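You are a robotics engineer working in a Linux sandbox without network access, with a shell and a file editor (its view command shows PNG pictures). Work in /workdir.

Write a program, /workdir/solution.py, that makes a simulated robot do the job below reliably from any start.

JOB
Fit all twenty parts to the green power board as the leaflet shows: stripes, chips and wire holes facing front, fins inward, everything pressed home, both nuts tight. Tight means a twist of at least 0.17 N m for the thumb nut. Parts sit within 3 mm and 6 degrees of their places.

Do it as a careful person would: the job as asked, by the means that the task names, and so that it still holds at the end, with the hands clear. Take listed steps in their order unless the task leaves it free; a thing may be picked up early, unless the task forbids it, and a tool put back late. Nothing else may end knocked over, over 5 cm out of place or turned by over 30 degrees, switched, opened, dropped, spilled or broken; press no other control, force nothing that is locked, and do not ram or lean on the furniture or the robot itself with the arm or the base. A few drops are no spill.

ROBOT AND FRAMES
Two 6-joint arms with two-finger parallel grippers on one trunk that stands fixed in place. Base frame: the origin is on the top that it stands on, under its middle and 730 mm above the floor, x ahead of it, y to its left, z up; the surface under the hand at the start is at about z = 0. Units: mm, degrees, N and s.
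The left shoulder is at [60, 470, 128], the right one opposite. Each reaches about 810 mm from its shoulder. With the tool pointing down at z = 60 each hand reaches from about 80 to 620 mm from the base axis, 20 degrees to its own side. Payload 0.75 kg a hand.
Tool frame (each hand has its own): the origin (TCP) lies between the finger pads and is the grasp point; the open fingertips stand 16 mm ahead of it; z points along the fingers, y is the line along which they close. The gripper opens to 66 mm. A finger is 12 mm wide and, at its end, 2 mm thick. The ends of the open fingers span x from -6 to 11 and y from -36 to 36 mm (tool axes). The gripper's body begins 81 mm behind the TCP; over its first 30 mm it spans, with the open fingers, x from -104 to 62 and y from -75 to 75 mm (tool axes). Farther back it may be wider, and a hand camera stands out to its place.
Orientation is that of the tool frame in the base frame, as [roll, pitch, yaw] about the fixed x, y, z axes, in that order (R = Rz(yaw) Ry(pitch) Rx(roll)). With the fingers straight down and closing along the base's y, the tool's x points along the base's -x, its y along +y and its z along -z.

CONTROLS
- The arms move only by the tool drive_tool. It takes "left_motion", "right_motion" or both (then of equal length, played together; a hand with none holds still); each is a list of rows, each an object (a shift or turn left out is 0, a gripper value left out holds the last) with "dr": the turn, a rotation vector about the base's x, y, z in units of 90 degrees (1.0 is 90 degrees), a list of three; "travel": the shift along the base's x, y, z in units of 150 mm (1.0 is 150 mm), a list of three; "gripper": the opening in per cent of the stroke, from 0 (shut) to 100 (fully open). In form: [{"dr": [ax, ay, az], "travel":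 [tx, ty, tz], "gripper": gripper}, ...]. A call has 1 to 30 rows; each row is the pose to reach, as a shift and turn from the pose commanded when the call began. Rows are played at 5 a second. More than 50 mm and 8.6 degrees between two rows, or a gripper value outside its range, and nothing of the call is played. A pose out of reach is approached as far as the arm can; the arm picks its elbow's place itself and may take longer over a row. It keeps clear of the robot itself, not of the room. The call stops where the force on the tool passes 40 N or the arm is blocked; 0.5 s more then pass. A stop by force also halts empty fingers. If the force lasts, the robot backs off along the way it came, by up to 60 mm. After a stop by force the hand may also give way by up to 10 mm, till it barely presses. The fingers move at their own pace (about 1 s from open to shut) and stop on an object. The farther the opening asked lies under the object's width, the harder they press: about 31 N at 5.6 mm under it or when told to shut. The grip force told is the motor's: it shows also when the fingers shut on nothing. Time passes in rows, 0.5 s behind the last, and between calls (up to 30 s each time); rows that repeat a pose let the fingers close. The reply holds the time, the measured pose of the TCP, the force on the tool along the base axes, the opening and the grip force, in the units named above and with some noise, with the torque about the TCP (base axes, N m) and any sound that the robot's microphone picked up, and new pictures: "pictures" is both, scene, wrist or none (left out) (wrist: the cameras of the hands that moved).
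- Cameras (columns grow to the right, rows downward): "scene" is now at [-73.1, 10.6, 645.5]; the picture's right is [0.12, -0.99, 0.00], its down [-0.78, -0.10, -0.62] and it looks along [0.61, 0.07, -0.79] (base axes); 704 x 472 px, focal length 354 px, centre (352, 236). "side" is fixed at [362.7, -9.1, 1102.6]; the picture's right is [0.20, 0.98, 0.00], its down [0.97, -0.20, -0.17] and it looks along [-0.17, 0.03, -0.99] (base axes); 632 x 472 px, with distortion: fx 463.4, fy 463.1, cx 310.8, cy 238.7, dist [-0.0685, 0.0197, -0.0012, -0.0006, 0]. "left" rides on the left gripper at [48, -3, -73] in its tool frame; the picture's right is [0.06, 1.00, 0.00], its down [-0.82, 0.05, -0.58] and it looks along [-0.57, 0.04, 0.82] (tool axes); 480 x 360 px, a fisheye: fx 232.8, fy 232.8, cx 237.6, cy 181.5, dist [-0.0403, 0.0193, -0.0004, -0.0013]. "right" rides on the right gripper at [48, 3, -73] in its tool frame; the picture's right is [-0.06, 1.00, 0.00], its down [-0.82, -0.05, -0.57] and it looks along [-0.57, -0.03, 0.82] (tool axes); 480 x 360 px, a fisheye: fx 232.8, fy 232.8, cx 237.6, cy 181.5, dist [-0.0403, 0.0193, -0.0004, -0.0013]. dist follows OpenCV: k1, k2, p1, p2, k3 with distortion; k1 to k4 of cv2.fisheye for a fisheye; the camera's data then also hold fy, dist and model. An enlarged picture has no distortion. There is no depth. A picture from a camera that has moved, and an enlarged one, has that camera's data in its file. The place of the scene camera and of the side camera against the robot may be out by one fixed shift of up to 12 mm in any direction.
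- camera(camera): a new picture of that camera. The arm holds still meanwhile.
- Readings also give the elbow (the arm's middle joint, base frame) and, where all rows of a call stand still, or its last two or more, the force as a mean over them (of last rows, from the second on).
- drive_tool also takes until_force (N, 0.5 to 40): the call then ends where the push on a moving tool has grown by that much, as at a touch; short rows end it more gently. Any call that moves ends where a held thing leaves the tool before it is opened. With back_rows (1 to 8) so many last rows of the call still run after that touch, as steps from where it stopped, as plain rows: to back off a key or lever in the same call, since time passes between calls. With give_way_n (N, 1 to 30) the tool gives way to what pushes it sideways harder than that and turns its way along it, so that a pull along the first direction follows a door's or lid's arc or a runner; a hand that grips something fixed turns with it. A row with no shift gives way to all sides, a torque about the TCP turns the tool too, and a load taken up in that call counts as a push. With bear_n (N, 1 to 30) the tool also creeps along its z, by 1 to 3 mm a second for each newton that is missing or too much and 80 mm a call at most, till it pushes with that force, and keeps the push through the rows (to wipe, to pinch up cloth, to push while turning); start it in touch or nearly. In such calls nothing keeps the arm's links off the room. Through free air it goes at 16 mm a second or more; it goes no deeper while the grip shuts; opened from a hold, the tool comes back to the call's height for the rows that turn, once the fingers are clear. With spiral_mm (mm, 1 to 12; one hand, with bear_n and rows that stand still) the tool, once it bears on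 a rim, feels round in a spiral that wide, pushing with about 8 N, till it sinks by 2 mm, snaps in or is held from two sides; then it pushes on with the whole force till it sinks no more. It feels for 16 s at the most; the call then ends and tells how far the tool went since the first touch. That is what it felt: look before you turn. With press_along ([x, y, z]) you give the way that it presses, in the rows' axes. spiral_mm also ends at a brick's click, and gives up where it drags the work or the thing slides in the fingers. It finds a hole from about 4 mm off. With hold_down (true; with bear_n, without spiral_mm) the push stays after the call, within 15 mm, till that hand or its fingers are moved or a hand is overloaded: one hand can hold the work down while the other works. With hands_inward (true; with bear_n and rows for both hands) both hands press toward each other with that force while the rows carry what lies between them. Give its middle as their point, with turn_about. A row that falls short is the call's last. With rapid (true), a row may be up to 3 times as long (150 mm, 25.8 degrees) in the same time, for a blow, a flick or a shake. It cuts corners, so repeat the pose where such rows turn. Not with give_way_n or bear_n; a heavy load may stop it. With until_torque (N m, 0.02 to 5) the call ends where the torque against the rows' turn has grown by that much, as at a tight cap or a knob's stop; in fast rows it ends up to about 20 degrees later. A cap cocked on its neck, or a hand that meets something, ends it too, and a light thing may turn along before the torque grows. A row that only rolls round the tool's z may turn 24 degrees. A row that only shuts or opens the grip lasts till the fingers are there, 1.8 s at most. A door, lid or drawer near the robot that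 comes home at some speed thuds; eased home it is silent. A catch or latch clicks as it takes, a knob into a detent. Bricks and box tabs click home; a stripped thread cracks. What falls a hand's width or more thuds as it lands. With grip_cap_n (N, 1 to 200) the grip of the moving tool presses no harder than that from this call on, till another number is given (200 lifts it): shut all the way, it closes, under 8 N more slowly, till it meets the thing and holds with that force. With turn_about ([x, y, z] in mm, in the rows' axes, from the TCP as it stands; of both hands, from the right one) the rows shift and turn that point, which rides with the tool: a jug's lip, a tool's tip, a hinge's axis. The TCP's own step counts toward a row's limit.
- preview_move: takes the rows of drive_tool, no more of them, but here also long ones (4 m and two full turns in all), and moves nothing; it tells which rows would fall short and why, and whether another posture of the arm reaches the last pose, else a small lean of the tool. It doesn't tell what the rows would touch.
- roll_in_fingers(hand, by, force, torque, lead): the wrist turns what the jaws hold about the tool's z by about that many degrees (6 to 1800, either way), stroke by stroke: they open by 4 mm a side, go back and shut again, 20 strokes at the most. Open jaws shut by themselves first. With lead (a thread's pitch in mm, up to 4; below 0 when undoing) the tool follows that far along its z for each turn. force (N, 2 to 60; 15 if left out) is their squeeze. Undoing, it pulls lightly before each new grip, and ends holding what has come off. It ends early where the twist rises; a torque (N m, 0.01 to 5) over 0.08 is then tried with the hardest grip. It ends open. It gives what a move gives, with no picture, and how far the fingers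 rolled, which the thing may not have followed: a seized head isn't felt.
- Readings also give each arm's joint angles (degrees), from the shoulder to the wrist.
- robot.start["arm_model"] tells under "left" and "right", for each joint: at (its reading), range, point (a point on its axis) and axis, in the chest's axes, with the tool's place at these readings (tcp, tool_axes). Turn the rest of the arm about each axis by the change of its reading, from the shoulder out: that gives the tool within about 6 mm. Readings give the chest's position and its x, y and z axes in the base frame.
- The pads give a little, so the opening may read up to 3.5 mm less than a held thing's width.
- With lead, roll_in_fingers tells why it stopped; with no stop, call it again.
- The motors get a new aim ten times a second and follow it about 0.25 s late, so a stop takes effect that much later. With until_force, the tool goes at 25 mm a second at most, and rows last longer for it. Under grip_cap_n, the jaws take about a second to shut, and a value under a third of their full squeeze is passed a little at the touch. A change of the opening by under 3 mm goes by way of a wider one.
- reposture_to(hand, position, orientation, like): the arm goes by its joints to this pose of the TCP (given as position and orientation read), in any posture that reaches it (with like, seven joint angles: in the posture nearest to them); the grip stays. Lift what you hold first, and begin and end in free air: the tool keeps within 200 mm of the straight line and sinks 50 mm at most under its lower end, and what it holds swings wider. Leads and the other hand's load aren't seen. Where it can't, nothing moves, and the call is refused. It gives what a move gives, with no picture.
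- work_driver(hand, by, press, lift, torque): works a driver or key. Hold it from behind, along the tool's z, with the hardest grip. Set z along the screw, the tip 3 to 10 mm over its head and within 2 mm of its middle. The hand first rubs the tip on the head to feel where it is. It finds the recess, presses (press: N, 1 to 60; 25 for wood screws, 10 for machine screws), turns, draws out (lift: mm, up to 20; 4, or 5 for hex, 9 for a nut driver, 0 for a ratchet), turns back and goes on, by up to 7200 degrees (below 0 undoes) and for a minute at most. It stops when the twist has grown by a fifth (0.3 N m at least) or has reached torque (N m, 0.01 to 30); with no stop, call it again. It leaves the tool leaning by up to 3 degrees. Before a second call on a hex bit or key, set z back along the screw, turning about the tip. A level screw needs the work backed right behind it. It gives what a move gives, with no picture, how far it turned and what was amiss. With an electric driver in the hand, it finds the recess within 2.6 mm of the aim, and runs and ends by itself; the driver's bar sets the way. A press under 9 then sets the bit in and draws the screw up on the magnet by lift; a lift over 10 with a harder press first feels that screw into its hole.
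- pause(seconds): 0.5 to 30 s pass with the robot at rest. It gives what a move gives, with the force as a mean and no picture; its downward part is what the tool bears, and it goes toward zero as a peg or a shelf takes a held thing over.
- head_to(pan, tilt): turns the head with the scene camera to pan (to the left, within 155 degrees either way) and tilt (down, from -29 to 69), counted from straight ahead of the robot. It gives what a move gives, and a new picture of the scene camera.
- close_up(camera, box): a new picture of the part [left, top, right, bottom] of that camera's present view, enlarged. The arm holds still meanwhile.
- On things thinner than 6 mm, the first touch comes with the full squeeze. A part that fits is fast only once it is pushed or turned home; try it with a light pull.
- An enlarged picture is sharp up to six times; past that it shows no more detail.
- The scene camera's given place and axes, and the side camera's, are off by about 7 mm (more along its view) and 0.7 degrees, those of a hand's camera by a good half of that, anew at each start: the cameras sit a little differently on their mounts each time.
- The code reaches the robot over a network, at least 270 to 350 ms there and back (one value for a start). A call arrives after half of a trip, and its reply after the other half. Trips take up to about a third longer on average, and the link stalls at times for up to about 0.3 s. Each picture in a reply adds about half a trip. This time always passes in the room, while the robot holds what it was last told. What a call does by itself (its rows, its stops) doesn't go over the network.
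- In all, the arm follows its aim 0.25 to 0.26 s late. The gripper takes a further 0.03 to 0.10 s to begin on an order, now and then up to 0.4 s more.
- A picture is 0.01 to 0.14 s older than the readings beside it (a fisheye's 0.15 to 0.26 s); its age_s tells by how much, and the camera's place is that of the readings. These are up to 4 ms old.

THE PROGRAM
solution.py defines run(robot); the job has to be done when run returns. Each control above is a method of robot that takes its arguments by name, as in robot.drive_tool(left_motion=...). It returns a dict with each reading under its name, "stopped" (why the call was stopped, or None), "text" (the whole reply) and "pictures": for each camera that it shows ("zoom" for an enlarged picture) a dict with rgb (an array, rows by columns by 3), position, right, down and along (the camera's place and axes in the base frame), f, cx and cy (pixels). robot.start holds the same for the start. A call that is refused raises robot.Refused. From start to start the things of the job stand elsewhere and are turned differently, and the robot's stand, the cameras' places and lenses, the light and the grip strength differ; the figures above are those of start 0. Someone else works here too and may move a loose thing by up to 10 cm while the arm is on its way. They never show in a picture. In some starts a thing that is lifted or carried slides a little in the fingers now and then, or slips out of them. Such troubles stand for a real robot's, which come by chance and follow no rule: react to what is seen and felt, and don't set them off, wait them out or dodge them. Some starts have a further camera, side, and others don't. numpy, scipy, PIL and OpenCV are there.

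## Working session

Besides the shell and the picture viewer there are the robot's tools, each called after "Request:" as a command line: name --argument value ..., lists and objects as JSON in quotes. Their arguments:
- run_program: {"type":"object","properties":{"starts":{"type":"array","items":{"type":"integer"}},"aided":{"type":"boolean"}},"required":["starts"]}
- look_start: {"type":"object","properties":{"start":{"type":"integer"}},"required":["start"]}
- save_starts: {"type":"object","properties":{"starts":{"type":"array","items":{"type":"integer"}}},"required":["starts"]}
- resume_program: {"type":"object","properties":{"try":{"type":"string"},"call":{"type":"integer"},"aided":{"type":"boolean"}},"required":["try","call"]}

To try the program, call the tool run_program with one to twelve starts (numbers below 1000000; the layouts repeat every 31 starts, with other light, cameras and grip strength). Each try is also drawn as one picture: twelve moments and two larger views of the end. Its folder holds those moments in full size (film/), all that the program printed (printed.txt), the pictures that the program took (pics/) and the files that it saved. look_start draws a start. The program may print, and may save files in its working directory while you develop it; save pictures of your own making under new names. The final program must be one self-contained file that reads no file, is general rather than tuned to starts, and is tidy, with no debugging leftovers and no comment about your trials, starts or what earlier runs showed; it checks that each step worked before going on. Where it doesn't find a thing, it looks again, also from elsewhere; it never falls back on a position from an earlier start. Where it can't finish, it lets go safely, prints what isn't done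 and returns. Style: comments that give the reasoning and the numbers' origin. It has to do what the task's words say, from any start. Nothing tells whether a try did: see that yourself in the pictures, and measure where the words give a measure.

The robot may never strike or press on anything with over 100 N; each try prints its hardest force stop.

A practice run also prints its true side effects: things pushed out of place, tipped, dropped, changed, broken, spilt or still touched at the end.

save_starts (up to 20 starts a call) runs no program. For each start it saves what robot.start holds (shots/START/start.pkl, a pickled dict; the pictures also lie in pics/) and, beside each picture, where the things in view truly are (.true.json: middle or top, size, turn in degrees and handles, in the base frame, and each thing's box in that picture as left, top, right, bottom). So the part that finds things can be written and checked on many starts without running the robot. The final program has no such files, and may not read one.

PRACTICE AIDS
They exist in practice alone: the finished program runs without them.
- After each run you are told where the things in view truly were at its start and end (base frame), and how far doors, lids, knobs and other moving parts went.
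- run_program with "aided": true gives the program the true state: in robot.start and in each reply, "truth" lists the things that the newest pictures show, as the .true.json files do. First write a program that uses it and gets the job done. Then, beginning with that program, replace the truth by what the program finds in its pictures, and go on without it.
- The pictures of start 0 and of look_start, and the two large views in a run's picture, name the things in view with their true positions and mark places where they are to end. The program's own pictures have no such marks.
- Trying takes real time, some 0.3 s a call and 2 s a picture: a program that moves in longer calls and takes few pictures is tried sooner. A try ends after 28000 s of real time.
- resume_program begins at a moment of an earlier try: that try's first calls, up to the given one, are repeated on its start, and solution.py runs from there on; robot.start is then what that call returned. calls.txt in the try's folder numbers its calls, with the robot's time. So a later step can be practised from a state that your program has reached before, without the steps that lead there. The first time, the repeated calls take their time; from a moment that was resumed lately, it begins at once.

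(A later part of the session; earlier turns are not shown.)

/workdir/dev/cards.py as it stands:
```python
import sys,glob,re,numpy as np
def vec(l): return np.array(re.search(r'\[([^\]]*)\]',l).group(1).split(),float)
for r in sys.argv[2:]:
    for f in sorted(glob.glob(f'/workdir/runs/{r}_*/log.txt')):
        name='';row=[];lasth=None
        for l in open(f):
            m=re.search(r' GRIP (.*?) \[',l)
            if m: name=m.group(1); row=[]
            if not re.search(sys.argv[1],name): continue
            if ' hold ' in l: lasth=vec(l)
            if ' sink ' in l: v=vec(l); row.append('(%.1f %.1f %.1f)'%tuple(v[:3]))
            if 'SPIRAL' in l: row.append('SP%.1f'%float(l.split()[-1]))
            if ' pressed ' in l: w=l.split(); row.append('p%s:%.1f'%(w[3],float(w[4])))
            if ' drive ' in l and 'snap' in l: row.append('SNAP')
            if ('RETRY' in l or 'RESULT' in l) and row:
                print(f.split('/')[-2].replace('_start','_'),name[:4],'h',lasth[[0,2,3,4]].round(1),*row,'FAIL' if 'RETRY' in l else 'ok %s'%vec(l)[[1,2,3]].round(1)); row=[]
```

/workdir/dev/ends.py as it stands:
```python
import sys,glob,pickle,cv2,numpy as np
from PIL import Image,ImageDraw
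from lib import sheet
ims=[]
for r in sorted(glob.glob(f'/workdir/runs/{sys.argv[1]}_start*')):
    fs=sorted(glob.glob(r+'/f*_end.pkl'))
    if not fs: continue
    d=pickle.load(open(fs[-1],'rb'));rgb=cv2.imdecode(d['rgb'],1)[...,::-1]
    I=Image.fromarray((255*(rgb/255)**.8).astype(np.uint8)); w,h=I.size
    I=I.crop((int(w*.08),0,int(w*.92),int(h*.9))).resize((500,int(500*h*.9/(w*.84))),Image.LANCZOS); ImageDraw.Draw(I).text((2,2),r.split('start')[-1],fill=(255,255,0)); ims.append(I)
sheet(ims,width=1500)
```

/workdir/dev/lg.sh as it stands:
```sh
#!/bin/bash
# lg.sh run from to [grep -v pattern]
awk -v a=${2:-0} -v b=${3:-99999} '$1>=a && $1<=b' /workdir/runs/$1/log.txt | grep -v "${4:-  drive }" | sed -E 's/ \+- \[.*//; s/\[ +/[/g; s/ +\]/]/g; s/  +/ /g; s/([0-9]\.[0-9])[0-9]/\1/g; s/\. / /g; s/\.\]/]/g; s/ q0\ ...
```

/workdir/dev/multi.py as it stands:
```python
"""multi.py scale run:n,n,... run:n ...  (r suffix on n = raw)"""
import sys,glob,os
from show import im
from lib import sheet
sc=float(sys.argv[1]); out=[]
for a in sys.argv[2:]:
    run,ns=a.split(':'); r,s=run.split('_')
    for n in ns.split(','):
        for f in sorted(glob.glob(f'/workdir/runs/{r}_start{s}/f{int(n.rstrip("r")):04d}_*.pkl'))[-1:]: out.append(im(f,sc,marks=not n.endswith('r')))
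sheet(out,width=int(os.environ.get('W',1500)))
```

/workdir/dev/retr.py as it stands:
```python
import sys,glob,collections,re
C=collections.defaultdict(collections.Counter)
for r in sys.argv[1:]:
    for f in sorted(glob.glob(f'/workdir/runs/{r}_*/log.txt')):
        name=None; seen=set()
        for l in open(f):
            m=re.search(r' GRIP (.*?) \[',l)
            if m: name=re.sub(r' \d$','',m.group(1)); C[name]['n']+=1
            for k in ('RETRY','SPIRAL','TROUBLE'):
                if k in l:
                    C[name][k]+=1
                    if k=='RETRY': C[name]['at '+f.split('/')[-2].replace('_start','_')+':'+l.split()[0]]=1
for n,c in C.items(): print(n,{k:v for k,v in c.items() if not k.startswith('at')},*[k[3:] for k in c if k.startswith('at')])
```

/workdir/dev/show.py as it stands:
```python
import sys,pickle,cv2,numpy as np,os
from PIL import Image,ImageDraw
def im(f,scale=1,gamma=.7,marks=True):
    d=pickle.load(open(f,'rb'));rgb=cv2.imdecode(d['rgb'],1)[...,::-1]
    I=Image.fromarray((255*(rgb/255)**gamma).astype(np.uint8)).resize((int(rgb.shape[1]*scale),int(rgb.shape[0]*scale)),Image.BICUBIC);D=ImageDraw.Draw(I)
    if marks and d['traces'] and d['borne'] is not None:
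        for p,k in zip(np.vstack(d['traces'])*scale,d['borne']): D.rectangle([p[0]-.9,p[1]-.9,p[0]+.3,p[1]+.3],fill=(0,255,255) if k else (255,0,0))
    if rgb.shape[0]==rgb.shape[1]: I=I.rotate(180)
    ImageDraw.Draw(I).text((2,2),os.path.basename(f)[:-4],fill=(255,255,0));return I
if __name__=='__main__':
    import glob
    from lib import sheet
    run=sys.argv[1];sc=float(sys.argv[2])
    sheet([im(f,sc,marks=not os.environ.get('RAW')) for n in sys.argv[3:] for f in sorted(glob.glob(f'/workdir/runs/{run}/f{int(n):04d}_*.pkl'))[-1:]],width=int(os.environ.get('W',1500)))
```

Request:
run_program --starts '[12,13,14,15,16,17,18,19,20,21,22,23]'

```text
start 12: the program ran to its end; ended at 1391 s after 828 calls; force stops 0; side effects: none; picture: runs/041_start12/film.png
truly, at the start (base frame, mm): transistor heat sink middle [325.0, 446.0, 32.0], turned -86.0 degrees; transistor heat sink middle [333.0, 315.0, 32.0], turned -86.0 degrees; cooling fan middle [403.0, 314.0, 39.0], turned 4.0 degrees; clamp bar middle [395.0, 435.0, 19.0], turned -86.0 degrees; film capacitor middle [262.0, 471.0, 24.0], turned -86.0 degrees; film capacitor middle [267.0, 402.0, 24.0], turned -86.0 degrees; large transformer middle [439.0, -227.0, 33.0], turned -78.0 degrees; small transformer middle [388.0, -361.0, 24.0], turned -78.0 degrees; ring choke middle [457.0, -313.0, 31.0], turned 12.0 degrees; relay middle [322.0, -371.0, 22.0], turned -78.0 degrees; thumb nut middle [271.0, 337.0, 22.0], turned -86.0 degrees; thumb nut middle [275.0, 278.0, 22.0], turned -86.0 degrees; striped capacitor middle [201.0, 467.0, 34.0], turned -86.0 degrees; striped capacitor middle [205.0, 404.0, 34.0], turned 4.0 degrees; striped capacitor middle [210.0, 340.0,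 34.0], turned 94.0 degrees; striped capacitor middle [214.0, 277.0, 34.0], turned -86.0 degrees
truly, at the end (base frame, mm): transistor heat sink middle [437.0, 130.0, 40.0], turned -90.0 degrees; transistor heat sink middle [383.0, 130.0, 40.0], turned 90.0 degrees; cooling fan middle [410.0, 195.0, 47.0], turned 90.0 degrees; clamp bar middle [411.0, 129.0, 68.0], turned -90.0 degrees; film capacitor middle [338.0, 170.0, 32.0], turned -90.0 degrees; film capacitor middle [338.0, 112.0, 32.0], turned -90.0 degrees; large transformer middle [422.0, 34.0, 41.0], turned -90.0 degrees; small transformer middle [348.0, 54.0, 32.0], turned -90.0 degrees; ring choke middle [434.0, -39.0, 39.0], turned 90.0 degrees; relay middle [388.0, -39.0, 30.0], turned -90.0 degrees; thumb nut middle [410.0, 160.0, 81.0], turned -155.0 degrees; thumb nut middle [410.0, 100.0, 81.0], turned -146.0 degrees; striped capacitor middle [290.0, 185.0, 42.0], turned -90.0 degrees; striped capacitor middle [290.0, 143.0, 42.0], turned -90.0 degrees; striped capacitor middle [290.0, 101.0, 42.0], turned -90.0 degrees; striped capacitor middle [291.0, 59.0, 42.0], turned -90.0 degrees
TROUBLE 309 rear heat sink it slipped out of the fingers

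start 13: the program ran to its end; ended at 1202 s after 732 calls; force stops 0; side effects: none; picture: runs/041_start13/film.png
truly, at the start (base frame, mm): transistor heat sink middle [384.0, 437.0, 32.0], turned -90.0 degrees; transistor heat sink middle [384.0, 306.0, 32.0], turned -90.0 degrees; cooling fan middle [453.0, 301.0, 39.0], turned 0.0 degrees; clamp bar middle [453.0, 422.0, 19.0], turned -90.0 degrees; film capacitor middle [323.0, 466.0, 24.0], turned -90.0 degrees; film capacitor middle [323.0, 397.0, 24.0], turned -90.0 degrees; large transformer middle [397.0, -251.0, 33.0], turned -79.0 degrees; small transformer middle [344.0, -385.0, 24.0], turned -79.0 degrees; ring choke middle [414.0, -338.0, 31.0], turned 11.0 degrees; relay middle [279.0, -394.0, 22.0], turned -79.0 degrees; thumb nut middle [323.0, 332.0, 22.0], turned -90.0 degrees; thumb nut middle [324.0, 272.0, 22.0], turned -90.0 degrees; striped capacitor middle [262.0, 466.0, 34.0], turned -90.0 degrees; striped capacitor middle [262.0, 403.0, 34.0], turned 0.0 degrees; striped capacitor middle [262.0, 339.0, 34.0], turned 90.0 degrees; striped capacitor middle [262.0, 275.0, 34.0], turned -90.0 degrees
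truly, at the end (base frame, mm): transistor heat sink middle [386.0, 80.0, 40.0], turned -90.0 degrees; transistor heat sink middle [333.0, 80.0, 40.0], turned 90.0 degrees; cooling fan middle [359.0, 145.0, 47.0], turned 90.0 degrees; clamp bar middle [360.0, 79.0, 68.0], turned -90.0 degrees; film capacitor middle [288.0, 120.0, 32.0], turned -90.0 degrees; film capacitor middle [288.0, 62.0, 32.0], turned -90.0 degrees; large transformer middle [372.0, -16.0, 41.0], turned -90.0 degrees; small transformer middle [298.0, 4.0, 32.0], turned -90.0 degrees; ring choke middle [384.0, -89.0, 39.0], turned 90.0 degrees; relay middle [338.0, -89.0, 30.0], turned -90.0 degrees; thumb nut middle [360.0, 110.0, 81.0], turned -106.0 degrees; thumb nut middle [360.0, 50.0, 81.0], turned -108.0 degrees; striped capacitor middle [241.0, 135.0, 42.0], turned -90.0 degrees; striped capacitor middle [240.0, 93.0, 42.0], turned -90.0 degrees; striped capacitor middle [240.0, 51.0, 42.0], turned -90.0 degrees; striped capacitor middle [240.0, 9.0, 42.0], turned -90.0 degrees

start 14: the program ran to its end; ended at 1330 s after 780 calls; force stops 0; side effects: none; picture: runs/041_start14/film.png
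truly, at the start (base frame, mm): transistor heat sink middle [344.0, 413.0, 32.0], turned -82.0 degrees; transistor heat sink middle [363.0, 283.0, 32.0], turned -82.0 degrees; cooling fan middle [432.0, 288.0, 39.0], turned 8.0 degrees; clamp bar middle [415.0, 408.0, 19.0], turned -82.0 degrees; film capacitor middle [280.0, 433.0, 24.0], turned -82.0 degrees; film capacitor middle [290.0, 365.0, 24.0], turned -82.0 degrees; large transformer middle [374.0, -276.0, 33.0], turned -83.0 degrees; small transformer middle [311.0, -405.0, 24.0], turned -83.0 degrees; ring choke middle [385.0, -363.0, 31.0], turned 7.0 degrees; relay middle [246.0, -410.0, 22.0], turned -83.0 degrees; thumb nut middle [299.0, 301.0, 22.0], turned -82.0 degrees; thumb nut middle [308.0, 242.0, 22.0], turned -82.0 degrees; striped capacitor middle [219.0, 425.0, 34.0], turned -82.0 degrees; striped capacitor middle [229.0, 362.0, 34.0], turned 8.0 degrees; striped capacitor middle [238.0, 299.0, 34.0], turned 98.0 degrees; striped capacitor middle [247.0, 236.0, 34.0], turned -82.0 degrees
truly, at the end (base frame, mm): transistor heat sink middle [436.0, 80.0, 40.0], turned -90.0 degrees; transistor heat sink middle [384.0, 80.0, 40.0], turned 90.0 degrees; cooling fan middle [410.0, 145.0, 47.0], turned 90.0 degrees; clamp bar middle [409.0, 81.0, 68.0], turned -90.0 degrees; film capacitor middle [338.0, 120.0, 32.0], turned -90.0 degrees; film capacitor middle [338.0, 62.0, 32.0], turned -90.0 degrees; large transformer middle [422.0, -16.0, 41.0], turned -90.0 degrees; small transformer middle [348.0, 4.0, 32.0], turned -90.0 degrees; ring choke middle [434.0, -89.0, 39.0], turned 90.0 degrees; relay middle [388.0, -89.0, 30.0], turned -90.0 degrees; thumb nut middle [410.0, 110.0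, 81.0], turned -155.0 degrees; thumb nut middle [410.0, 50.0, 81.0], turned -158.0 degrees; striped capacitor middle [291.0, 135.0, 42.0], turned -90.0 degrees; striped capacitor middle [290.0, 93.0, 42.0], turned -90.0 degrees; striped capacitor middle [291.0, 51.0, 42.0], turned -90.0 degrees; striped capacitor middle [290.0, 9.0, 42.0], turned -90.0 degrees

start 15: the program ran to its end; ended at 1324 s after 816 calls; force stops 0; side effects: none; picture: runs/041_start15/film.png
truly, at the start (base frame, mm): transistor heat sink middle [338.0, 453.0, 32.0], turned -91.0 degrees; transistor heat sink middle [336.0, 322.0, 32.0], turned -91.0 degrees; cooling fan middle [405.0, 316.0, 39.0], turned -1.0 degrees; clamp bar middle [407.0, 437.0, 19.0], turned -91.0 degrees; film capacitor middle [278.0, 483.0, 24.0], turned -91.0 degrees; film capacitor middle [277.0, 414.0, 24.0], turned -91.0 degrees; large transformer middle [375.0, -220.0, 33.0], turned -91.0 degrees; small transformer middle [295.0, -339.0, 24.0], turned -91.0 degrees; ring choke middle [374.0, -308.0, 31.0], turned -1.0 degrees; relay middle [229.0, -334.0, 22.0], turned -91.0 degrees; thumb nut middle [276.0, 350.0, 22.0], turned -91.0 degrees; thumb nut middle [275.0, 290.0, 22.0], turned -91.0 degrees; striped capacitor middle [217.0, 485.0, 34.0], turned -91.0 degrees; striped capacitor middle [216.0, 421.0, 34.0], turned -1.0 degrees; striped capacitor middle [215.0, 358.0, 34.0], turned 89.0 degrees; striped capacitor middle [214.0, 294.0, 34.0], turned -91.0 degrees
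truly, at the end (base frame, mm): transistor heat sink middle [436.0, 130.0, 40.0], turned -90.0 degrees; transistor heat sink middle [383.0, 130.0, 40.0], turned 90.0 degrees; cooling fan middle [410.0, 195.0, 47.0], turned 90.0 degrees; clamp bar middle [411.0, 129.0, 68.0], turned -90.0 degrees; film capacitor middle [338.0, 170.0, 32.0], turned -90.0 degrees; film capacitor middle [338.0, 112.0, 32.0], turned -90.0 degrees; large transformer middle [422.0, 34.0, 41.0], turned -90.0 degrees; small transformer middle [348.0, 54.0, 32.0], turned -91.0 degrees; ring choke middle [434.0, -39.0, 39.0], turned 90.0 degrees; relay middle [388.0, -39.0, 30.0], turned -90.0 degrees; thumb nut middle [410.0, 160.0, 81.0], turned -163.0 degrees; thumb nut middle [410.0, 100.0, 81.0], turned -132.0 degrees; striped capacitor middle [290.0, 185.0, 42.0], turned -90.0 degrees; striped capacitor middle [290.0, 143.0, 42.0], turned -90.0 degrees; striped capacitor middle [290.0, 101.0, 42.0], turned -90.0 degrees; striped capacitor middle [291.0, 59.0, 42.0], turned -90.0 degrees

start 16: the program ran to its end; ended at 1309 s after 824 calls; force stops 0; side effects: none; picture: runs/041_start16/film.png
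truly, at the start (base frame, mm): transistor heat sink middle [313.0, 416.0, 32.0], turned -74.0 degrees; transistor heat sink middle [350.0, 290.0, 32.0], turned -74.0 degrees; cooling fan middle [418.0, 304.0, 39.0], turned 16.0 degrees; clamp bar middle [384.0, 420.0, 19.0], turned -74.0 degrees; film capacitor middle [246.0, 427.0, 24.0], turned -74.0 degrees; film capacitor middle [266.0, 360.0, 24.0], turned -74.0 degrees; large transformer middle [348.0, -252.0, 33.0], turned -83.0 degrees; small transformer middle [285.0, -381.0, 24.0], turned -83.0 degrees; ring choke middle [358.0, -339.0, 31.0], turned 7.0 degrees; relay middle [219.0, -385.0, 22.0], turned -83.0 degrees; thumb nut middle [284.0, 298.0, 22.0], turned -74.0 degrees; thumb nut middle [301.0, 241.0, 22.0], turned -74.0 degrees; striped capacitor middle [187.0, 410.0, 34.0], turned -74.0 degrees; striped capacitor middle [205.0, 349.0, 34.0], turned 16.0 degrees; striped capacitor middle [223.0, 288.0, 34.0], turned 106.0 degrees; striped capacitor middle [241.0, 227.0, 34.0], turned -74.0 degrees
truly, at the end (base frame, mm): transistor heat sink middle [436.0, 80.0, 40.0], turned -90.0 degrees; transistor heat sink middle [384.0, 80.0, 40.0], turned 90.0 degrees; cooling fan middle [409.0, 145.0, 47.0], turned 90.0 degrees; clamp bar middle [409.0, 81.0, 68.0], turned -90.0 degrees; film capacitor middle [338.0, 120.0, 32.0], turned -90.0 degrees; film capacitor middle [338.0, 62.0, 32.0], turned -90.0 degrees; large transformer middle [422.0, -16.0, 41.0], turned -90.0 degrees; small transformer middle [348.0, 4.0, 32.0], turned -90.0 degrees; ring choke middle [434.0, -89.0, 39.0], turned 90.0 degrees; relay middle [388.0, -89.0, 30.0], turned -90.0 degrees; thumb nut middle [410.0,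 110.0, 81.0], turned -139.0 degrees; thumb nut middle [410.0, 50.0, 81.0], turned -148.0 degrees; striped capacitor middle [290.0, 135.0, 42.0], turned -90.0 degrees; striped capacitor middle [290.0, 93.0, 42.0], turned -90.0 degrees; striped capacitor middle [289.0, 51.0, 42.0], turned -90.0 degrees; striped capacitor middle [290.0, 9.0, 42.0], turned -90.0 degrees

start 17: the program ran to its end; ended at 1335 s after 823 calls; force stops 0; side effects: none; picture: runs/041_start17/film.png
truly, at the start (base frame, mm): transistor heat sink middle [338.0, 404.0, 32.0], turned -101.0 degrees; transistor heat sink middle [314.0, 276.0, 32.0], turned -101.0 degrees; cooling fan middle [381.0, 257.0, 39.0], turned -11.0 degrees; clamp bar middle [403.0, 376.0, 19.0], turned -101.0 degrees; film capacitor middle [284.0, 444.0, 24.0], turned -101.0 degrees; film capacitor middle [271.0, 376.0, 24.0], turned -101.0 degrees; large transformer middle [293.0, -237.0, 33.0], turned -87.0 degrees; small transformer middle [221.0, -361.0, 24.0], turned -87.0 degrees; ring choke middle [298.0, -324.0, 31.0], turned 3.0 degrees; relay middle [155.0, -361.0, 22.0], turned -87.0 degrees; thumb nut middle [259.0, 313.0, 22.0], turned -101.0 degrees; thumb nut middle [248.0, 254.0, 22.0], turned -101.0 degrees; striped capacitor middle [224.0, 456.0, 34.0], turned -101.0 degrees; striped capacitor middle [212.0, 394.0, 34.0], turned -11.0 degrees; striped capacitor middle [200.0, 331.0, 34.0], turned 79.0 degrees; striped capacitor middle [189.0, 269.0, 34.0], turned -101.0 degrees
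truly, at the end (base frame, mm): transistor heat sink middle [386.0, 81.0, 40.0], turned -90.0 degrees; transistor heat sink middle [333.0, 80.0, 40.0], turned 90.0 degrees; cooling fan middle [360.0, 145.0, 47.0], turned 90.0 degrees; clamp bar middle [360.0, 80.0, 68.0], turned -90.0 degrees; film capacitor middle [288.0, 120.0, 32.0], turned -90.0 degrees; film capacitor middle [288.0, 62.0, 32.0], turned -90.0 degrees; large transformer middle [372.0, -16.0, 41.0], turned -90.0 degrees; small transformer middle [298.0, 4.0, 32.0], turned -90.0 degrees; ring choke middle [385.0, -88.0, 39.0], turned 90.0 degrees; relay middle [338.0, -89.0, 30.0], turned -90.0 degrees; thumb nut middle [360.0, 110.0, 81.0], turned -98.0 degrees; thumb nut middle [360.0, 50.0, 81.0], turned -147.0 degrees; striped capacitor middle [241.0, 135.0, 42.0], turned -90.0 degrees; striped capacitor middle [240.0, 93.0, 42.0], turned -90.0 degrees; striped capacitor middle [240.0, 51.0, 42.0], turned -90.0 degrees; striped capacitor middle [240.0, 8.0, 42.0], turned -90.0 degrees

start 18: the program ran to its end; ended at 1231 s after 755 calls; force stops 0; side effects: none; picture: runs/041_start18/film.png
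truly, at the start (base frame, mm): transistor heat sink middle [340.0, 470.0, 32.0], turned -81.0 degrees; transistor heat sink middle [359.0, 341.0, 32.0], turned -81.0 degrees; cooling fan middle [429.0, 346.0, 39.0], turned 9.0 degrees; clamp bar middle [411.0, 465.0, 19.0], turned -81.0 degrees; film capacitor middle [276.0, 490.0, 24.0], turned -81.0 degrees; film capacitor middle [286.0, 422.0, 24.0], turned -81.0 degrees; large transformer middle [420.0, -245.0, 33.0], turned -93.0 degrees; small transformer middle [337.0, -362.0, 24.0], turned -93.0 degrees; ring choke middle [416.0, -333.0, 31.0], turned -3.0 degrees; relay middle [271.0, -356.0, 22.0], turned -93.0 degrees; thumb nut middle [296.0, 358.0, 22.0], turned -81.0 degrees; thumb nut middle [305.0, 299.0, 22.0], turned -81.0 degrees; striped capacitor middle [215.0, 482.0, 34.0], turned -81.0 degrees; striped capacitor middle [224.0, 419.0, 34.0], turned 9.0 degrees; striped capacitor middle [234.0, 356.0, 34.0], turned 99.0 degrees; striped capacitor middle [244.0, 293.0, 34.0], turned -81.0 degrees
truly, at the end (base frame, mm): transistor heat sink middle [437.0, 130.0, 40.0], turned -90.0 degrees; transistor heat sink middle [384.0, 130.0, 40.0], turned 90.0 degrees; cooling fan middle [409.0, 194.0, 47.0], turned 90.0 degrees; clamp bar middle [409.0, 131.0, 68.0], turned -90.0 degrees; film capacitor middle [338.0, 170.0, 32.0], turned -90.0 degrees; film capacitor middle [338.0, 112.0, 32.0], turned -90.0 degrees; large transformer middle [422.0, 34.0, 41.0], turned -90.0 degrees; small transformer middle [348.0, 54.0, 32.0], turned -90.0 degrees; ring choke middle [434.0, -39.0, 39.0], turned 90.0 degrees; relay middle [388.0, -39.0, 30.0], turned -90.0 degrees; thumb nut middle [410.0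, 160.0, 81.0], turned -149.0 degrees; thumb nut middle [410.0, 100.0, 81.0], turned -143.0 degrees; striped capacitor middle [290.0, 185.0, 42.0], turned -90.0 degrees; striped capacitor middle [290.0, 143.0, 42.0], turned -90.0 degrees; striped capacitor middle [291.0, 101.0, 42.0], turned -90.0 degrees; striped capacitor middle [289.0, 58.0, 42.0], turned -90.0 degrees

start 19: the program ran to its end; ended at 1397 s after 883 calls; force stops 0; side effects: none; picture: runs/041_start19/film.png
truly, at the start (base frame, mm): transistor heat sink middle [318.0, 415.0, 32.0], turned -95.0 degrees; transistor heat sink middle [305.0, 284.0, 32.0], turned -95.0 degrees; cooling fan middle [374.0, 272.0, 39.0], turned -5.0 degrees; clamp bar middle [385.0, 393.0, 19.0], turned -95.0 degrees; film capacitor middle [260.0, 449.0, 24.0], turned -95.0 degrees; film capacitor middle [254.0, 380.0, 24.0], turned -95.0 degrees; large transformer middle [342.0, -265.0, 33.0], turned -71.0 degrees; small transformer middle [307.0, -404.0, 24.0], turned -71.0 degrees; ring choke middle [370.0, -348.0, 31.0], turned 19.0 degrees; relay middle [243.0, -422.0, 22.0], turned -71.0 degrees; thumb nut middle [248.0, 316.0, 22.0], turned -95.0 degrees; thumb nut middle [242.0, 257.0, 22.0], turned -95.0 degrees; striped capacitor middle [199.0, 456.0, 34.0], turned -95.0 degrees; striped capacitor middle [193.0, 393.0, 34.0], turned -5.0 degrees; striped capacitor middle [187.0, 329.0, 34.0], turned 85.0 degrees; striped capacitor middle [181.0, 266.0, 34.0], turned -95.0 degrees
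truly, at the end (base frame, mm): transistor heat sink middle [386.0, 80.0, 40.0], turned -90.0 degrees; transistor heat sink middle [333.0, 80.0, 40.0], turned 90.0 degrees; cooling fan middle [359.0, 144.0, 47.0], turned 90.0 degrees; clamp bar middle [360.0, 79.0, 68.0], turned -90.0 degrees; film capacitor middle [288.0, 120.0, 32.0], turned -90.0 degrees; film capacitor middle [288.0, 62.0, 32.0], turned -90.0 degrees; large transformer middle [372.0, -16.0, 41.0], turned -89.0 degrees; small transformer middle [298.0, 4.0, 32.0], turned -90.0 degrees; ring choke middle [384.0, -89.0, 39.0], turned 90.0 degrees; relay middle [338.0, -89.0, 30.0], turned -90.0 degrees; thumb nut middle [360.0, 110.0, 81.0], turned -93.0 degrees; thumb nut middle [360.0, 50.0, 81.0], turned -113.0 degrees; striped capacitor middle [240.0, 135.0, 42.0], turned -90.0 degrees; striped capacitor middle [240.0, 93.0, 42.0], turned -90.0 degrees; striped capacitor middle [240.0, 51.0, 42.0], turned -90.0 degrees; striped capacitor middle [240.0, 10.0, 42.0], turned -90.0 degrees
TROUBLE 197 fuse it is not seen in the fingers
TROUBLE 225 fuse it is not where it was
TROUBLE 259 fuse it is not seen in the fingers

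start 20: the program ran to its end; ended at 1333 s after 799 calls; force stops 0; side effects: none; picture: runs/041_start20/film.png
truly, at the start (base frame, mm): transistor heat sink middle [321.0, 436.0, 32.0], turned -88.0 degrees; transistor heat sink middle [325.0, 305.0, 32.0], turned -88.0 degrees; cooling fan middle [394.0, 302.0, 39.0], turned 2.0 degrees; clamp bar middle [390.0, 423.0, 19.0], turned -88.0 degrees; film capacitor middle [259.0, 463.0, 24.0], turned -88.0 degrees; film capacitor middle [262.0, 394.0, 24.0], turned -88.0 degrees; large transformer middle [418.0, -290.0, 33.0], turned -95.0 degrees; small transformer middle [331.0, -404.0, 24.0], turned -95.0 degrees; ring choke middle [412.0, -378.0, 31.0], turned -5.0 degrees; relay middle [266.0, -395.0, 22.0], turned -95.0 degrees; thumb nut middle [264.0, 330.0, 22.0], turned -88.0 degrees; thumb nut middle [265.0, 270.0, 22.0], turned -88.0 degrees; striped capacitor middle [198.0, 462.0, 34.0], turned -88.0 degrees; striped capacitor middle [200.0, 399.0, 34.0], turned 2.0 degrees; striped capacitor middle [202.0, 335.0, 34.0], turned 92.0 degrees; striped capacitor middle [204.0, 272.0, 34.0], turned -88.0 degrees
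truly, at the end (base frame, mm): transistor heat sink middle [386.0, 81.0, 40.0], turned -90.0 degrees; transistor heat sink middle [333.0, 81.0, 40.0], turned 90.0 degrees; cooling fan middle [359.0, 145.0, 47.0], turned 90.0 degrees; clamp bar middle [361.0, 79.0, 68.0], turned -90.0 degrees; film capacitor middle [287.0, 120.0, 32.0], turned -90.0 degrees; film capacitor middle [287.0, 62.0, 32.0], turned -90.0 degrees; large transformer middle [372.0, -15.0, 41.0], turned -90.0 degrees; small transformer middle [298.0, 4.0, 32.0], turned -90.0 degrees; ring choke middle [384.0, -89.0, 39.0], turned 91.0 degrees; relay middle [338.0, -89.0, 30.0], turned -90.0 degrees; thumb nut middle [360.0, 110.0, 81.0], turned -154.0 degrees; thumb nut middle [360.0, 50.0, 81.0], turned -133.0 degrees; striped capacitor middle [240.0, 135.0, 42.0], turned -90.0 degrees; striped capacitor middle [240.0, 93.0, 42.0], turned -90.0 degrees; striped capacitor middle [240.0, 51.0, 42.0], turned -90.0 degrees; striped capacitor middle [240.0, 8.0, 42.0], turned -90.0 degrees

start 21: the program ran to its end; ended at 1202 s after 753 calls; force stops 0; side effects: none; picture: runs/041_start21/film.png
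truly, at the start (base frame, mm): transistor heat sink middle [364.0, 466.0, 32.0], turned -90.0 degrees; transistor heat sink middle [365.0, 335.0, 32.0], turned -90.0 degrees; cooling fan middle [434.0, 330.0, 39.0], turned 0.0 degrees; clamp bar middle [433.0, 451.0, 19.0], turned -90.0 degrees; film capacitor middle [303.0, 495.0, 24.0], turned -90.0 degrees; film capacitor middle [304.0, 426.0, 24.0], turned -90.0 degrees; large transformer middle [321.0, -200.0, 33.0], turned -64.0 degrees; small transformer middle [304.0, -343.0, 24.0], turned -64.0 degrees; ring choke middle [360.0, -279.0, 31.0], turned 26.0 degrees; relay middle [243.0, -369.0, 22.0], turned -64.0 degrees; thumb nut middle [304.0, 362.0, 22.0], turned -90.0 degrees; thumb nut middle [304.0, 302.0, 22.0], turned -90.0 degrees; striped capacitor middle [242.0, 496.0, 34.0], turned -90.0 degrees; striped capacitor middle [242.0, 432.0, 34.0], turned 0.0 degrees; striped capacitor middle [243.0, 369.0, 34.0], turned 90.0 degrees; striped capacitor middle [243.0, 305.0, 34.0], turned -90.0 degrees
truly, at the end (base frame, mm): transistor heat sink middle [437.0, 130.0, 40.0], turned -90.0 degrees; transistor heat sink middle [383.0, 130.0, 40.0], turned 90.0 degrees; cooling fan middle [410.0, 195.0, 47.0], turned 90.0 degrees; clamp bar middle [410.0, 131.0, 68.0], turned -90.0 degrees; film capacitor middle [338.0, 170.0, 32.0], turned -90.0 degrees; film capacitor middle [338.0, 112.0, 32.0], turned -90.0 degrees; large transformer middle [422.0, 34.0, 41.0], turned -90.0 degrees; small transformer middle [348.0, 54.0, 32.0], turned -90.0 degrees; ring choke middle [434.0, -39.0, 39.0], turned 90.0 degrees; relay middle [388.0, -39.0, 30.0], turned -90.0 degrees; thumb nut middle [410.0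, 160.0, 81.0], turned -119.0 degrees; thumb nut middle [410.0, 100.0, 81.0], turned -125.0 degrees; striped capacitor middle [290.0, 185.0, 42.0], turned -90.0 degrees; striped capacitor middle [290.0, 143.0, 42.0], turned -90.0 degrees; striped capacitor middle [290.0, 102.0, 42.0], turned -90.0 degrees; striped capacitor middle [290.0, 59.0, 42.0], turned -90.0 degrees

start 22: the program ran to its end; ended at 1385 s after 843 calls; force stops 0; side effects: none; picture: runs/041_start22/film.png
truly, at the start (base frame, mm): transistor heat sink middle [354.0, 413.0, 32.0], turned -96.0 degrees; transistor heat sink middle [340.0, 283.0, 32.0], turned -96.0 degrees; cooling fan middle [408.0, 270.0, 39.0], turned -6.0 degrees; clamp bar middle [421.0, 390.0, 19.0], turned -96.0 degrees; film capacitor middle [297.0, 449.0, 24.0], turned -96.0 degrees; film capacitor middle [290.0, 380.0, 24.0], turned -96.0 degrees; large transformer middle [313.0, -277.0, 33.0], turned -76.0 degrees; small transformer middle [267.0, -414.0, 24.0], turned -76.0 degrees; ring choke middle [335.0, -363.0, 31.0], turned 14.0 degrees; relay middle [203.0, -427.0, 22.0], turned -76.0 degrees; thumb nut middle [283.0, 316.0, 22.0], turned -96.0 degrees; thumb nut middle [276.0, 256.0, 22.0], turned -96.0 degrees; striped capacitor middle [236.0, 456.0, 34.0], turned -96.0 degrees; striped capacitor middle [229.0, 393.0, 34.0], turned -6.0 degrees; striped capacitor middle [223.0, 330.0, 34.0], turned 84.0 degrees; striped capacitor middle [216.0, 267.0, 34.0], turned -96.0 degrees
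truly, at the end (base frame, mm): transistor heat sink middle [387.0, 80.0, 40.0], turned -90.0 degrees; transistor heat sink middle [334.0, 80.0, 40.0], turned 90.0 degrees; cooling fan middle [359.0, 145.0, 47.0], turned 90.0 degrees; clamp bar middle [361.0, 81.0, 68.0], turned -90.0 degrees; film capacitor middle [287.0, 120.0, 32.0], turned -90.0 degrees; film capacitor middle [288.0, 62.0, 32.0], turned -90.0 degrees; large transformer middle [372.0, -15.0, 41.0], turned -90.0 degrees; small transformer middle [298.0, 4.0, 32.0], turned -90.0 degrees; ring choke middle [384.0, -89.0, 39.0], turned 91.0 degrees; relay middle [338.0, -89.0, 30.0], turned -90.0 degrees; thumb nut middle [360.0, 110.0, 81.0], turned -103.0 degrees; thumb nut middle [360.0, 50.0, 81.0], turned -5.0 degrees; striped capacitor middle [240.0, 135.0, 42.0], turned -90.0 degrees; striped capacitor middle [240.0, 93.0, 42.0], turned -90.0 degrees; striped capacitor middle [240.0, 51.0, 42.0], turned -90.0 degrees; striped capacitor middle [240.0, 9.0, 42.0], turned -90.0 degrees
TROUBLE 312 rear heat sink it slipped out of the fingers
TROUBLE 461 right thumb nut it is not where it was

start 23: the program ran to its end; ended at 1295 s after 778 calls; force stops 0; side effects: none; picture: runs/041_start23/film.png
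truly, at the start (base frame, mm): transistor heat sink middle [335.0, 425.0, 32.0], turned -84.0 degrees; transistor heat sink middle [347.0, 295.0, 32.0], turned -84.0 degrees; cooling fan middle [417.0, 296.0, 39.0], turned 6.0 degrees; clamp bar middle [405.0, 416.0, 19.0], turned -84.0 degrees; film capacitor middle [272.0, 448.0, 24.0], turned -84.0 degrees; film capacitor middle [278.0, 379.0, 24.0], turned -84.0 degrees; large transformer middle [467.0, -240.0, 33.0], turned -89.0 degrees; small transformer middle [391.0, -363.0, 24.0], turned -89.0 degrees; ring choke middle [469.0, -328.0, 31.0], turned 1.0 degrees; relay middle [325.0, -361.0, 22.0], turned -89.0 degrees; thumb nut middle [284.0, 315.0, 22.0], turned -84.0 degrees; thumb nut middle [290.0, 256.0, 22.0], turned -84.0 degrees; striped capacitor middle [211.0, 443.0, 34.0], turned -84.0 degrees; striped capacitor middle [217.0, 380.0, 34.0], turned 6.0 degrees; striped capacitor middle [223.0, 317.0, 34.0], turned 96.0 degrees; striped capacitor middle [229.0, 253.0, 34.0], turned -84.0 degrees
truly, at the end (base frame, mm): transistor heat sink middle [437.0, 80.0, 40.0], turned -90.0 degrees; transistor heat sink middle [384.0, 80.0, 40.0], turned 90.0 degrees; cooling fan middle [410.0, 146.0, 47.0], turned 90.0 degrees; clamp bar middle [411.0, 79.0, 68.0], turned -90.0 degrees; film capacitor middle [338.0, 120.0, 32.0], turned -90.0 degrees; film capacitor middle [338.0, 62.0, 32.0], turned -90.0 degrees; large transformer middle [422.0, -16.0, 41.0], turned -90.0 degrees; small transformer middle [348.0, 4.0, 32.0], turned -90.0 degrees; ring choke middle [434.0, -89.0, 39.0], turned 90.0 degrees; relay middle [388.0, -89.0, 30.0], turned -90.0 degrees; thumb nut middle [410.0, 110.0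, 81.0], turned -151.0 degrees; thumb nut middle [410.0, 50.0, 81.0], turned -151.0 degrees; striped capacitor middle [290.0, 135.0, 42.0], turned -90.0 degrees; striped capacitor middle [290.0, 93.0, 42.0], turned -90.0 degrees; striped capacitor middle [290.0, 51.0, 42.0], turned -90.0 degrees; striped capacitor middle [290.0, 9.0, 42.0], turned -90.0 degrees
```

```bash
cd /workdir/dev; python ends.py 041; cd ..; for d in runs/041_*; do echo -n "${d##*start}: "; grep -B12 -E "nut at .* True" $d/log.txt | grep -E "twist|nut at .* True" | awk '/twist/{a=b;b=$4} /nut at/{printf "[%s %s h%s] ",a,b,$5}'; echo; done; cd dev; python retr.py 041
```

```text
12: [0.27 0.29 h0.02] [0.21 0.31 h0.19] 
13: [0.36 0.42 h0.49] [0.26 0.30 h0.73] 
14: [0.27 0.35 h0.08] [0.22 0.31 h1.10] 
15: [0.25 0.30 h0.61] [0.26 0.32 h0.62] 
16: [0.22 0.28 h0.01] [0.22 0.28 h0.80] 
17: [0.24 0.31 h0.87] [0.24 0.24 h0.42] 
18: [0.27 0.28 h0.76] [0.27 0.33 h0.41] 
19: [0.37 0.43 h0.76] [0.29 0.34 h-0.14] 
20: [0.22 0.30 h0.56] [0.28 0.35 h0.99] 
21: [0.23 0.29 h0.23] [0.38 0.33 h-0.07] 
22: [0.23 0.27 h-0.29] [0.29 0.31 h0.71] 
23: [0.25 0.27 h0.38] [0.33 0.36 h0.48] 
relay {'n': 12, 'SPIRAL': 2}
small transformer {'n': 12}
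right film capacitor {'n': 12}
left film capacitor {'n': 12, 'SPIRAL': 1}
terminal block {'n': 12, 'SPIRAL': 4}
fuse {'n': 15, 'RETRY': 2, 'TROUBLE': 3} 041_15:209 041_15:221
ring choke {'n': 12, 'SPIRAL': 1}
large transformer {'n': 12, 'SPIRAL': 3}
fan {'n': 12, 'SPIRAL': 4}
rear heat sink {'n': 14, 'TROUBLE': 2, 'SPIRAL': 1, 'RETRY': 1} 041_15:362
front heat sink {'n': 12, 'SPIRAL': 2}
clamp bar {'n': 12}
right thumb nut {'n': 13, 'TROUBLE': 1, 'SPIRAL': 1}
left thumb nut {'n': 12}
striped capacitor {'n': 48, 'SPIRAL': 12}
red card {'n': 12}
blue card {'n': 12}
```

View /workdir/tmp/m.png

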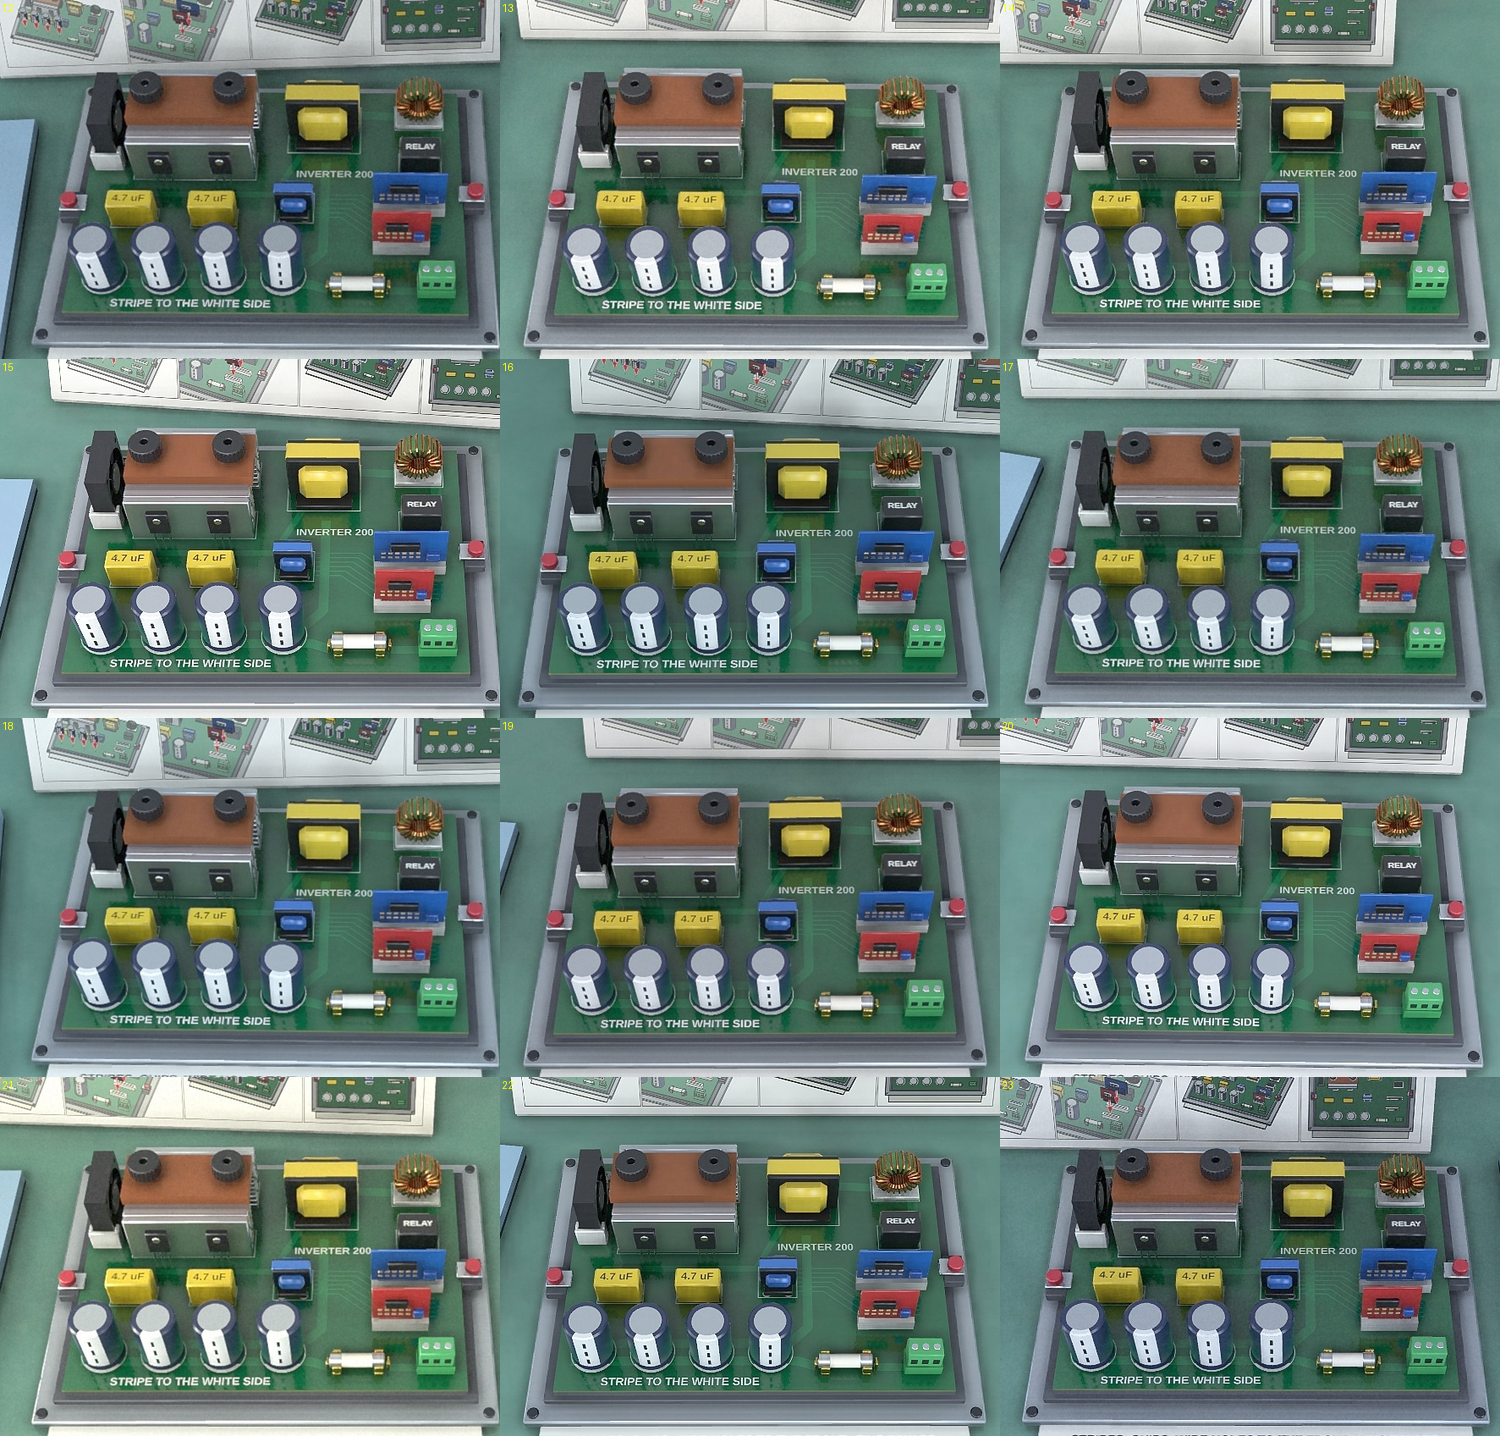

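```bash
cd /workdir; W=140 dev/lg.sh 041_start19 178 300 | grep -vE "moved|fit (bear|search)|repos|doubles|likeliest" | head -70; cd dev; python cards.py fuse 041 | cut -c1-160; python multi.py 0.6 041_19:190,191,192,193,194,197,256,259 041_15:203,212
```

```text
181 261s fit part q1.0 77 [-0.3 0.1 1.6 -0.7 -0.5 -0.4] 
181 261s fit part q1.0 78 [-0.5 0.0 -2.7 -0.8 -0.7 -0.5] 
181 261s RESULT terminal block q1.0 [-0.3 0.1 1.6 -0.7 -0.5 -0.4]
182 261s GRIP fuse [('right', 1.7, 9.6, [0, 0, -4, 0, 0, 90])]
186 277s fit part q.8 56 [-0.0 0.0 -0.0 0.0 0 0.3] 
188 279s fit part q.8 64 [0.1 0.2 -0.0 0.0 0 -0.1] 
190 283s shut [0.6 0.4 0.9 0.0 0.2 0.0] width 9.6 8.8
192 285s fit stayed q.9 309 [-0.0 -0.3 -0.2 -0.0 -0.0 0.1] 
197 291s fit part q.5 210 [0.2 -0.0 0.0 -0.1 0.2 0.0] 
197 291s fit part q.5 211 [0.2 -0.0 0.0 -0.2 0.1 0.0] 
197 291s fit part q.5 210 [0.2 -0.0 0.0 -0.2 0.2 0.0] 
197 291s fit part q.5 182 [-3.5 0.3 5.5 -2 -6.9 0.2] 
197 291s TROUBLE fuse it is not seen in the fingers
215 309s SPOTS [[132.0, -172.0, 0.0]]
216 309s fit guess q.7 89 [-0 -0 -0 0 -0 0] [np.float64(0.75632183908046)]
219 323s fit found q.8 124 [-0.0 0.0 -0 -0.0 -0 -0] [0.7 98.7 1 129.7 -169.7 3.2 -0.9 0.0 0.1]
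219 323s FOUND fuse stray [129.7 -169.7 6.6 3.2 80.6 4.0]
219 323s GRIP fuse [('right', 7.4, 9.6, [0, 0, -4, 0, 0, 90])]
223 339s fit part q.0 202 [-0.5 -0.3 -0.1 0.0 0.0 -0.1] 
224 339s fit part q.0 116 [11.8 5.3 5.1 0.0 0 -0] 
225 339s fit part q.0 84 [12.4 12.3 9.8 0.0 0.0 -0.2] 
225 339s TROUBLE fuse it is not where it was
238 347s SPOTS [[143.0, -225.0, 0.0]]
239 347s fit guess q.7 86 [-0 0 0.0 0 0 0] [np.float64(0.795121951219512)]
242 361s fit found q.7 137 [-0.0 -0.0 -0 0.0 -0 0] [0.7 92.5 1 139.7 -222.7 6.2 -0.9 0.0 0.1]
242 361s FOUND fuse stray [139.7 -222.7 6.7 3.7 79.4 4.4]
243 361s GRIP fuse [('right', 7.2, 9.6, [0, 0, -4, 0, 0, 90])]
247 376s fit part q.7 201 [1.4 -0.3 -1.1 -5.3 0.2 -1.4] 
250 379s fit part q.7 207 [0.0 -0.1 -1.1 0.1 -0.0 0.0] 
253 384s shut [0.1 1.6 1.0 -0.3 -0.1 0.3] width 9.6 8.8
259 393s fit part q.5 211 [-1.4 -0.0 -0.2 -0.2 0.3 0.4] 
259 393s fit part q.5 210 [-1.4 -0.0 -0.1 -0.2 0.3 0.4] 
259 393s fit part q.5 212 [-1.4 -0.0 -0.1 -0.3 0.3 0.4] 
259 393s fit part q.4 175 [-9.1 0.1 9.4 -0.8 -14.4 -0.3] 
259 393s TROUBLE fuse it is not seen in the fingers
277 410s SPOTS [[134.0, -171.0, 0.0]]
278 410s fit guess q.7 83 [-0 -0.0 -0.0 -0 -0 -0] [np.float64(0.716091954022989)]
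281 425s fit found q.8 135 [0 -0.0 0 0 -0 -0] [0.7 89.2 1 129.6 -169.2 8.0 -0.9 0.0 0.1]
281 425s FOUND fuse stray [129.6 -169.2 8.0 0.8 79.0 3.0]
281 425s GRIP fuse [('right', 5.6, 9.6, [0, 0, -4, 0, 0, 90])]
285 441s fit part q.7 206 [-0.4 -0.9 -0.4 -1.8 0.3 -0.6] 
288 444s fit part q.8 212 [0.4 -0.0 -0.1 -0.6 -0.5 -0.0] 
291 449s shut [-0.7 -0.5 1.7 1.0 0.1 0.1] width 9.6 8.8
298 463s fit part q.5 208 [0.0 -0.0 0.6 -0 0.4 0.0] 
298 463s fit part q.5 207 [0.0 -0.0 0.6 -0.0 0.4 0.0] 
298 463s fit part q.5 207 [-0.0 -0.0 0.7 -0.0 0.2 0.0] 
298 463s fit part q.5 204 [0.0 0.1 0.5 -1.7 0.4 0.0] 
298 463s hold [0.8 -0.0 -1.1 -0 0.3 0.0]
041_12 fuse h [ 0.  -0.9 -0.   0.1] (-0.1 0.2 5.2) (0.0 1.0 4.0) SNAP p12:-1.1 ok [ 0.5  1.2 -0.6]
041_13 fuse h [-0.1  0.5  0.  -0.2] (0.1 0.7 5.3) (0.2 1.2 3.1) SNAP p12:-0.1 ok [ 0.3  1.4 -0.5]
041_14 fuse h [ 0.   0.2 -0.3  0.2] (0.2 0.8 5.1) (0.3 1.4 3.9) SNAP p12:-0.3 ok [ 0.1  1.3 -0.3]
041_15 fuse h [-3.5  1.9 -1.  -5.9] (0.0 0.2 4.7) (-0.1 0.5 1.0) p12:-2.1 p18:-2.4 p25:-4.3 FAIL
041_15 fuse h [-0.6 -4.5 -0.8  1.2] (1.6 1.0 5.9) (-0.1 1.8 3.6) p12:1.0 p18:0.7 p25:-1.9 FAIL
041_15 fuse h [-1.6 -7.  -0.6 -3.8] (0.2 -0.2 7.7) (0.3 0.1 3.4) (0.2 0.1 3.3) SNAP p12:1.2 ok [0.3 2.  0. ]
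041_16 fuse h [-0.2 -0.3  0.2 -0.2] (0.0 0.8 4.5) (0.1 1.1 3.4) SNAP p12:-1.5 ok [ 0.2  1.3 -0.6]
041_17 fuse h [-0.2 -0.3 -0.2 -0.4] (-0.4 0.2 4.3) (-0.2 0.8 3.3) SNAP p12:-1.3 ok [-0.1  1.6  0.1]
041_18 fuse h [ 0.5 -0.7 -0.1 -0. ] (0.1 -0.3 5.2) (-0.1 0.3 3.8) SNAP p12:0.3 ok [ 0.   0.8 -0.6]
041_19 fuse h [ 0.8 -1.1 -0.1  0.2] (0.2 0.3 4.7) (0.1 0.5 2.8) SNAP p12:-0.8 ok [ 0.1  1.2 -0.5]
041_20 fuse h [-0.6 -0.3 -0.2 -0.1] (0.3 -0.0 4.5) (0.2 1.0 2.4) (0.2 1.0 2.2) SNAP p12:-0.2 ok [ 0.   1.5 -0.6]
041_21 fuse h [ 0.7 -0.7 -0.1 -0.2] (0.2 0.2 5.6) (0.3 0.7 3.5) SNAP p12:0.0 ok [ 0.2  1.5 -0.6]
041_22 fuse h [-0.5 -0.8 -0.3 -0.3] (-0.2 -0.5 5.2) (-0.1 0.5 3.7) SNAP p12:-0.1 ok [0.  1.7 0.8]
041_23 fuse h [ 0.7 -0.3 -0.  -0.3] (0.3 0.5 5.1) (0.3 1.2 3.5) SNAP p12:-0.1 ok [ 0.5  1.4 -0.7]
```

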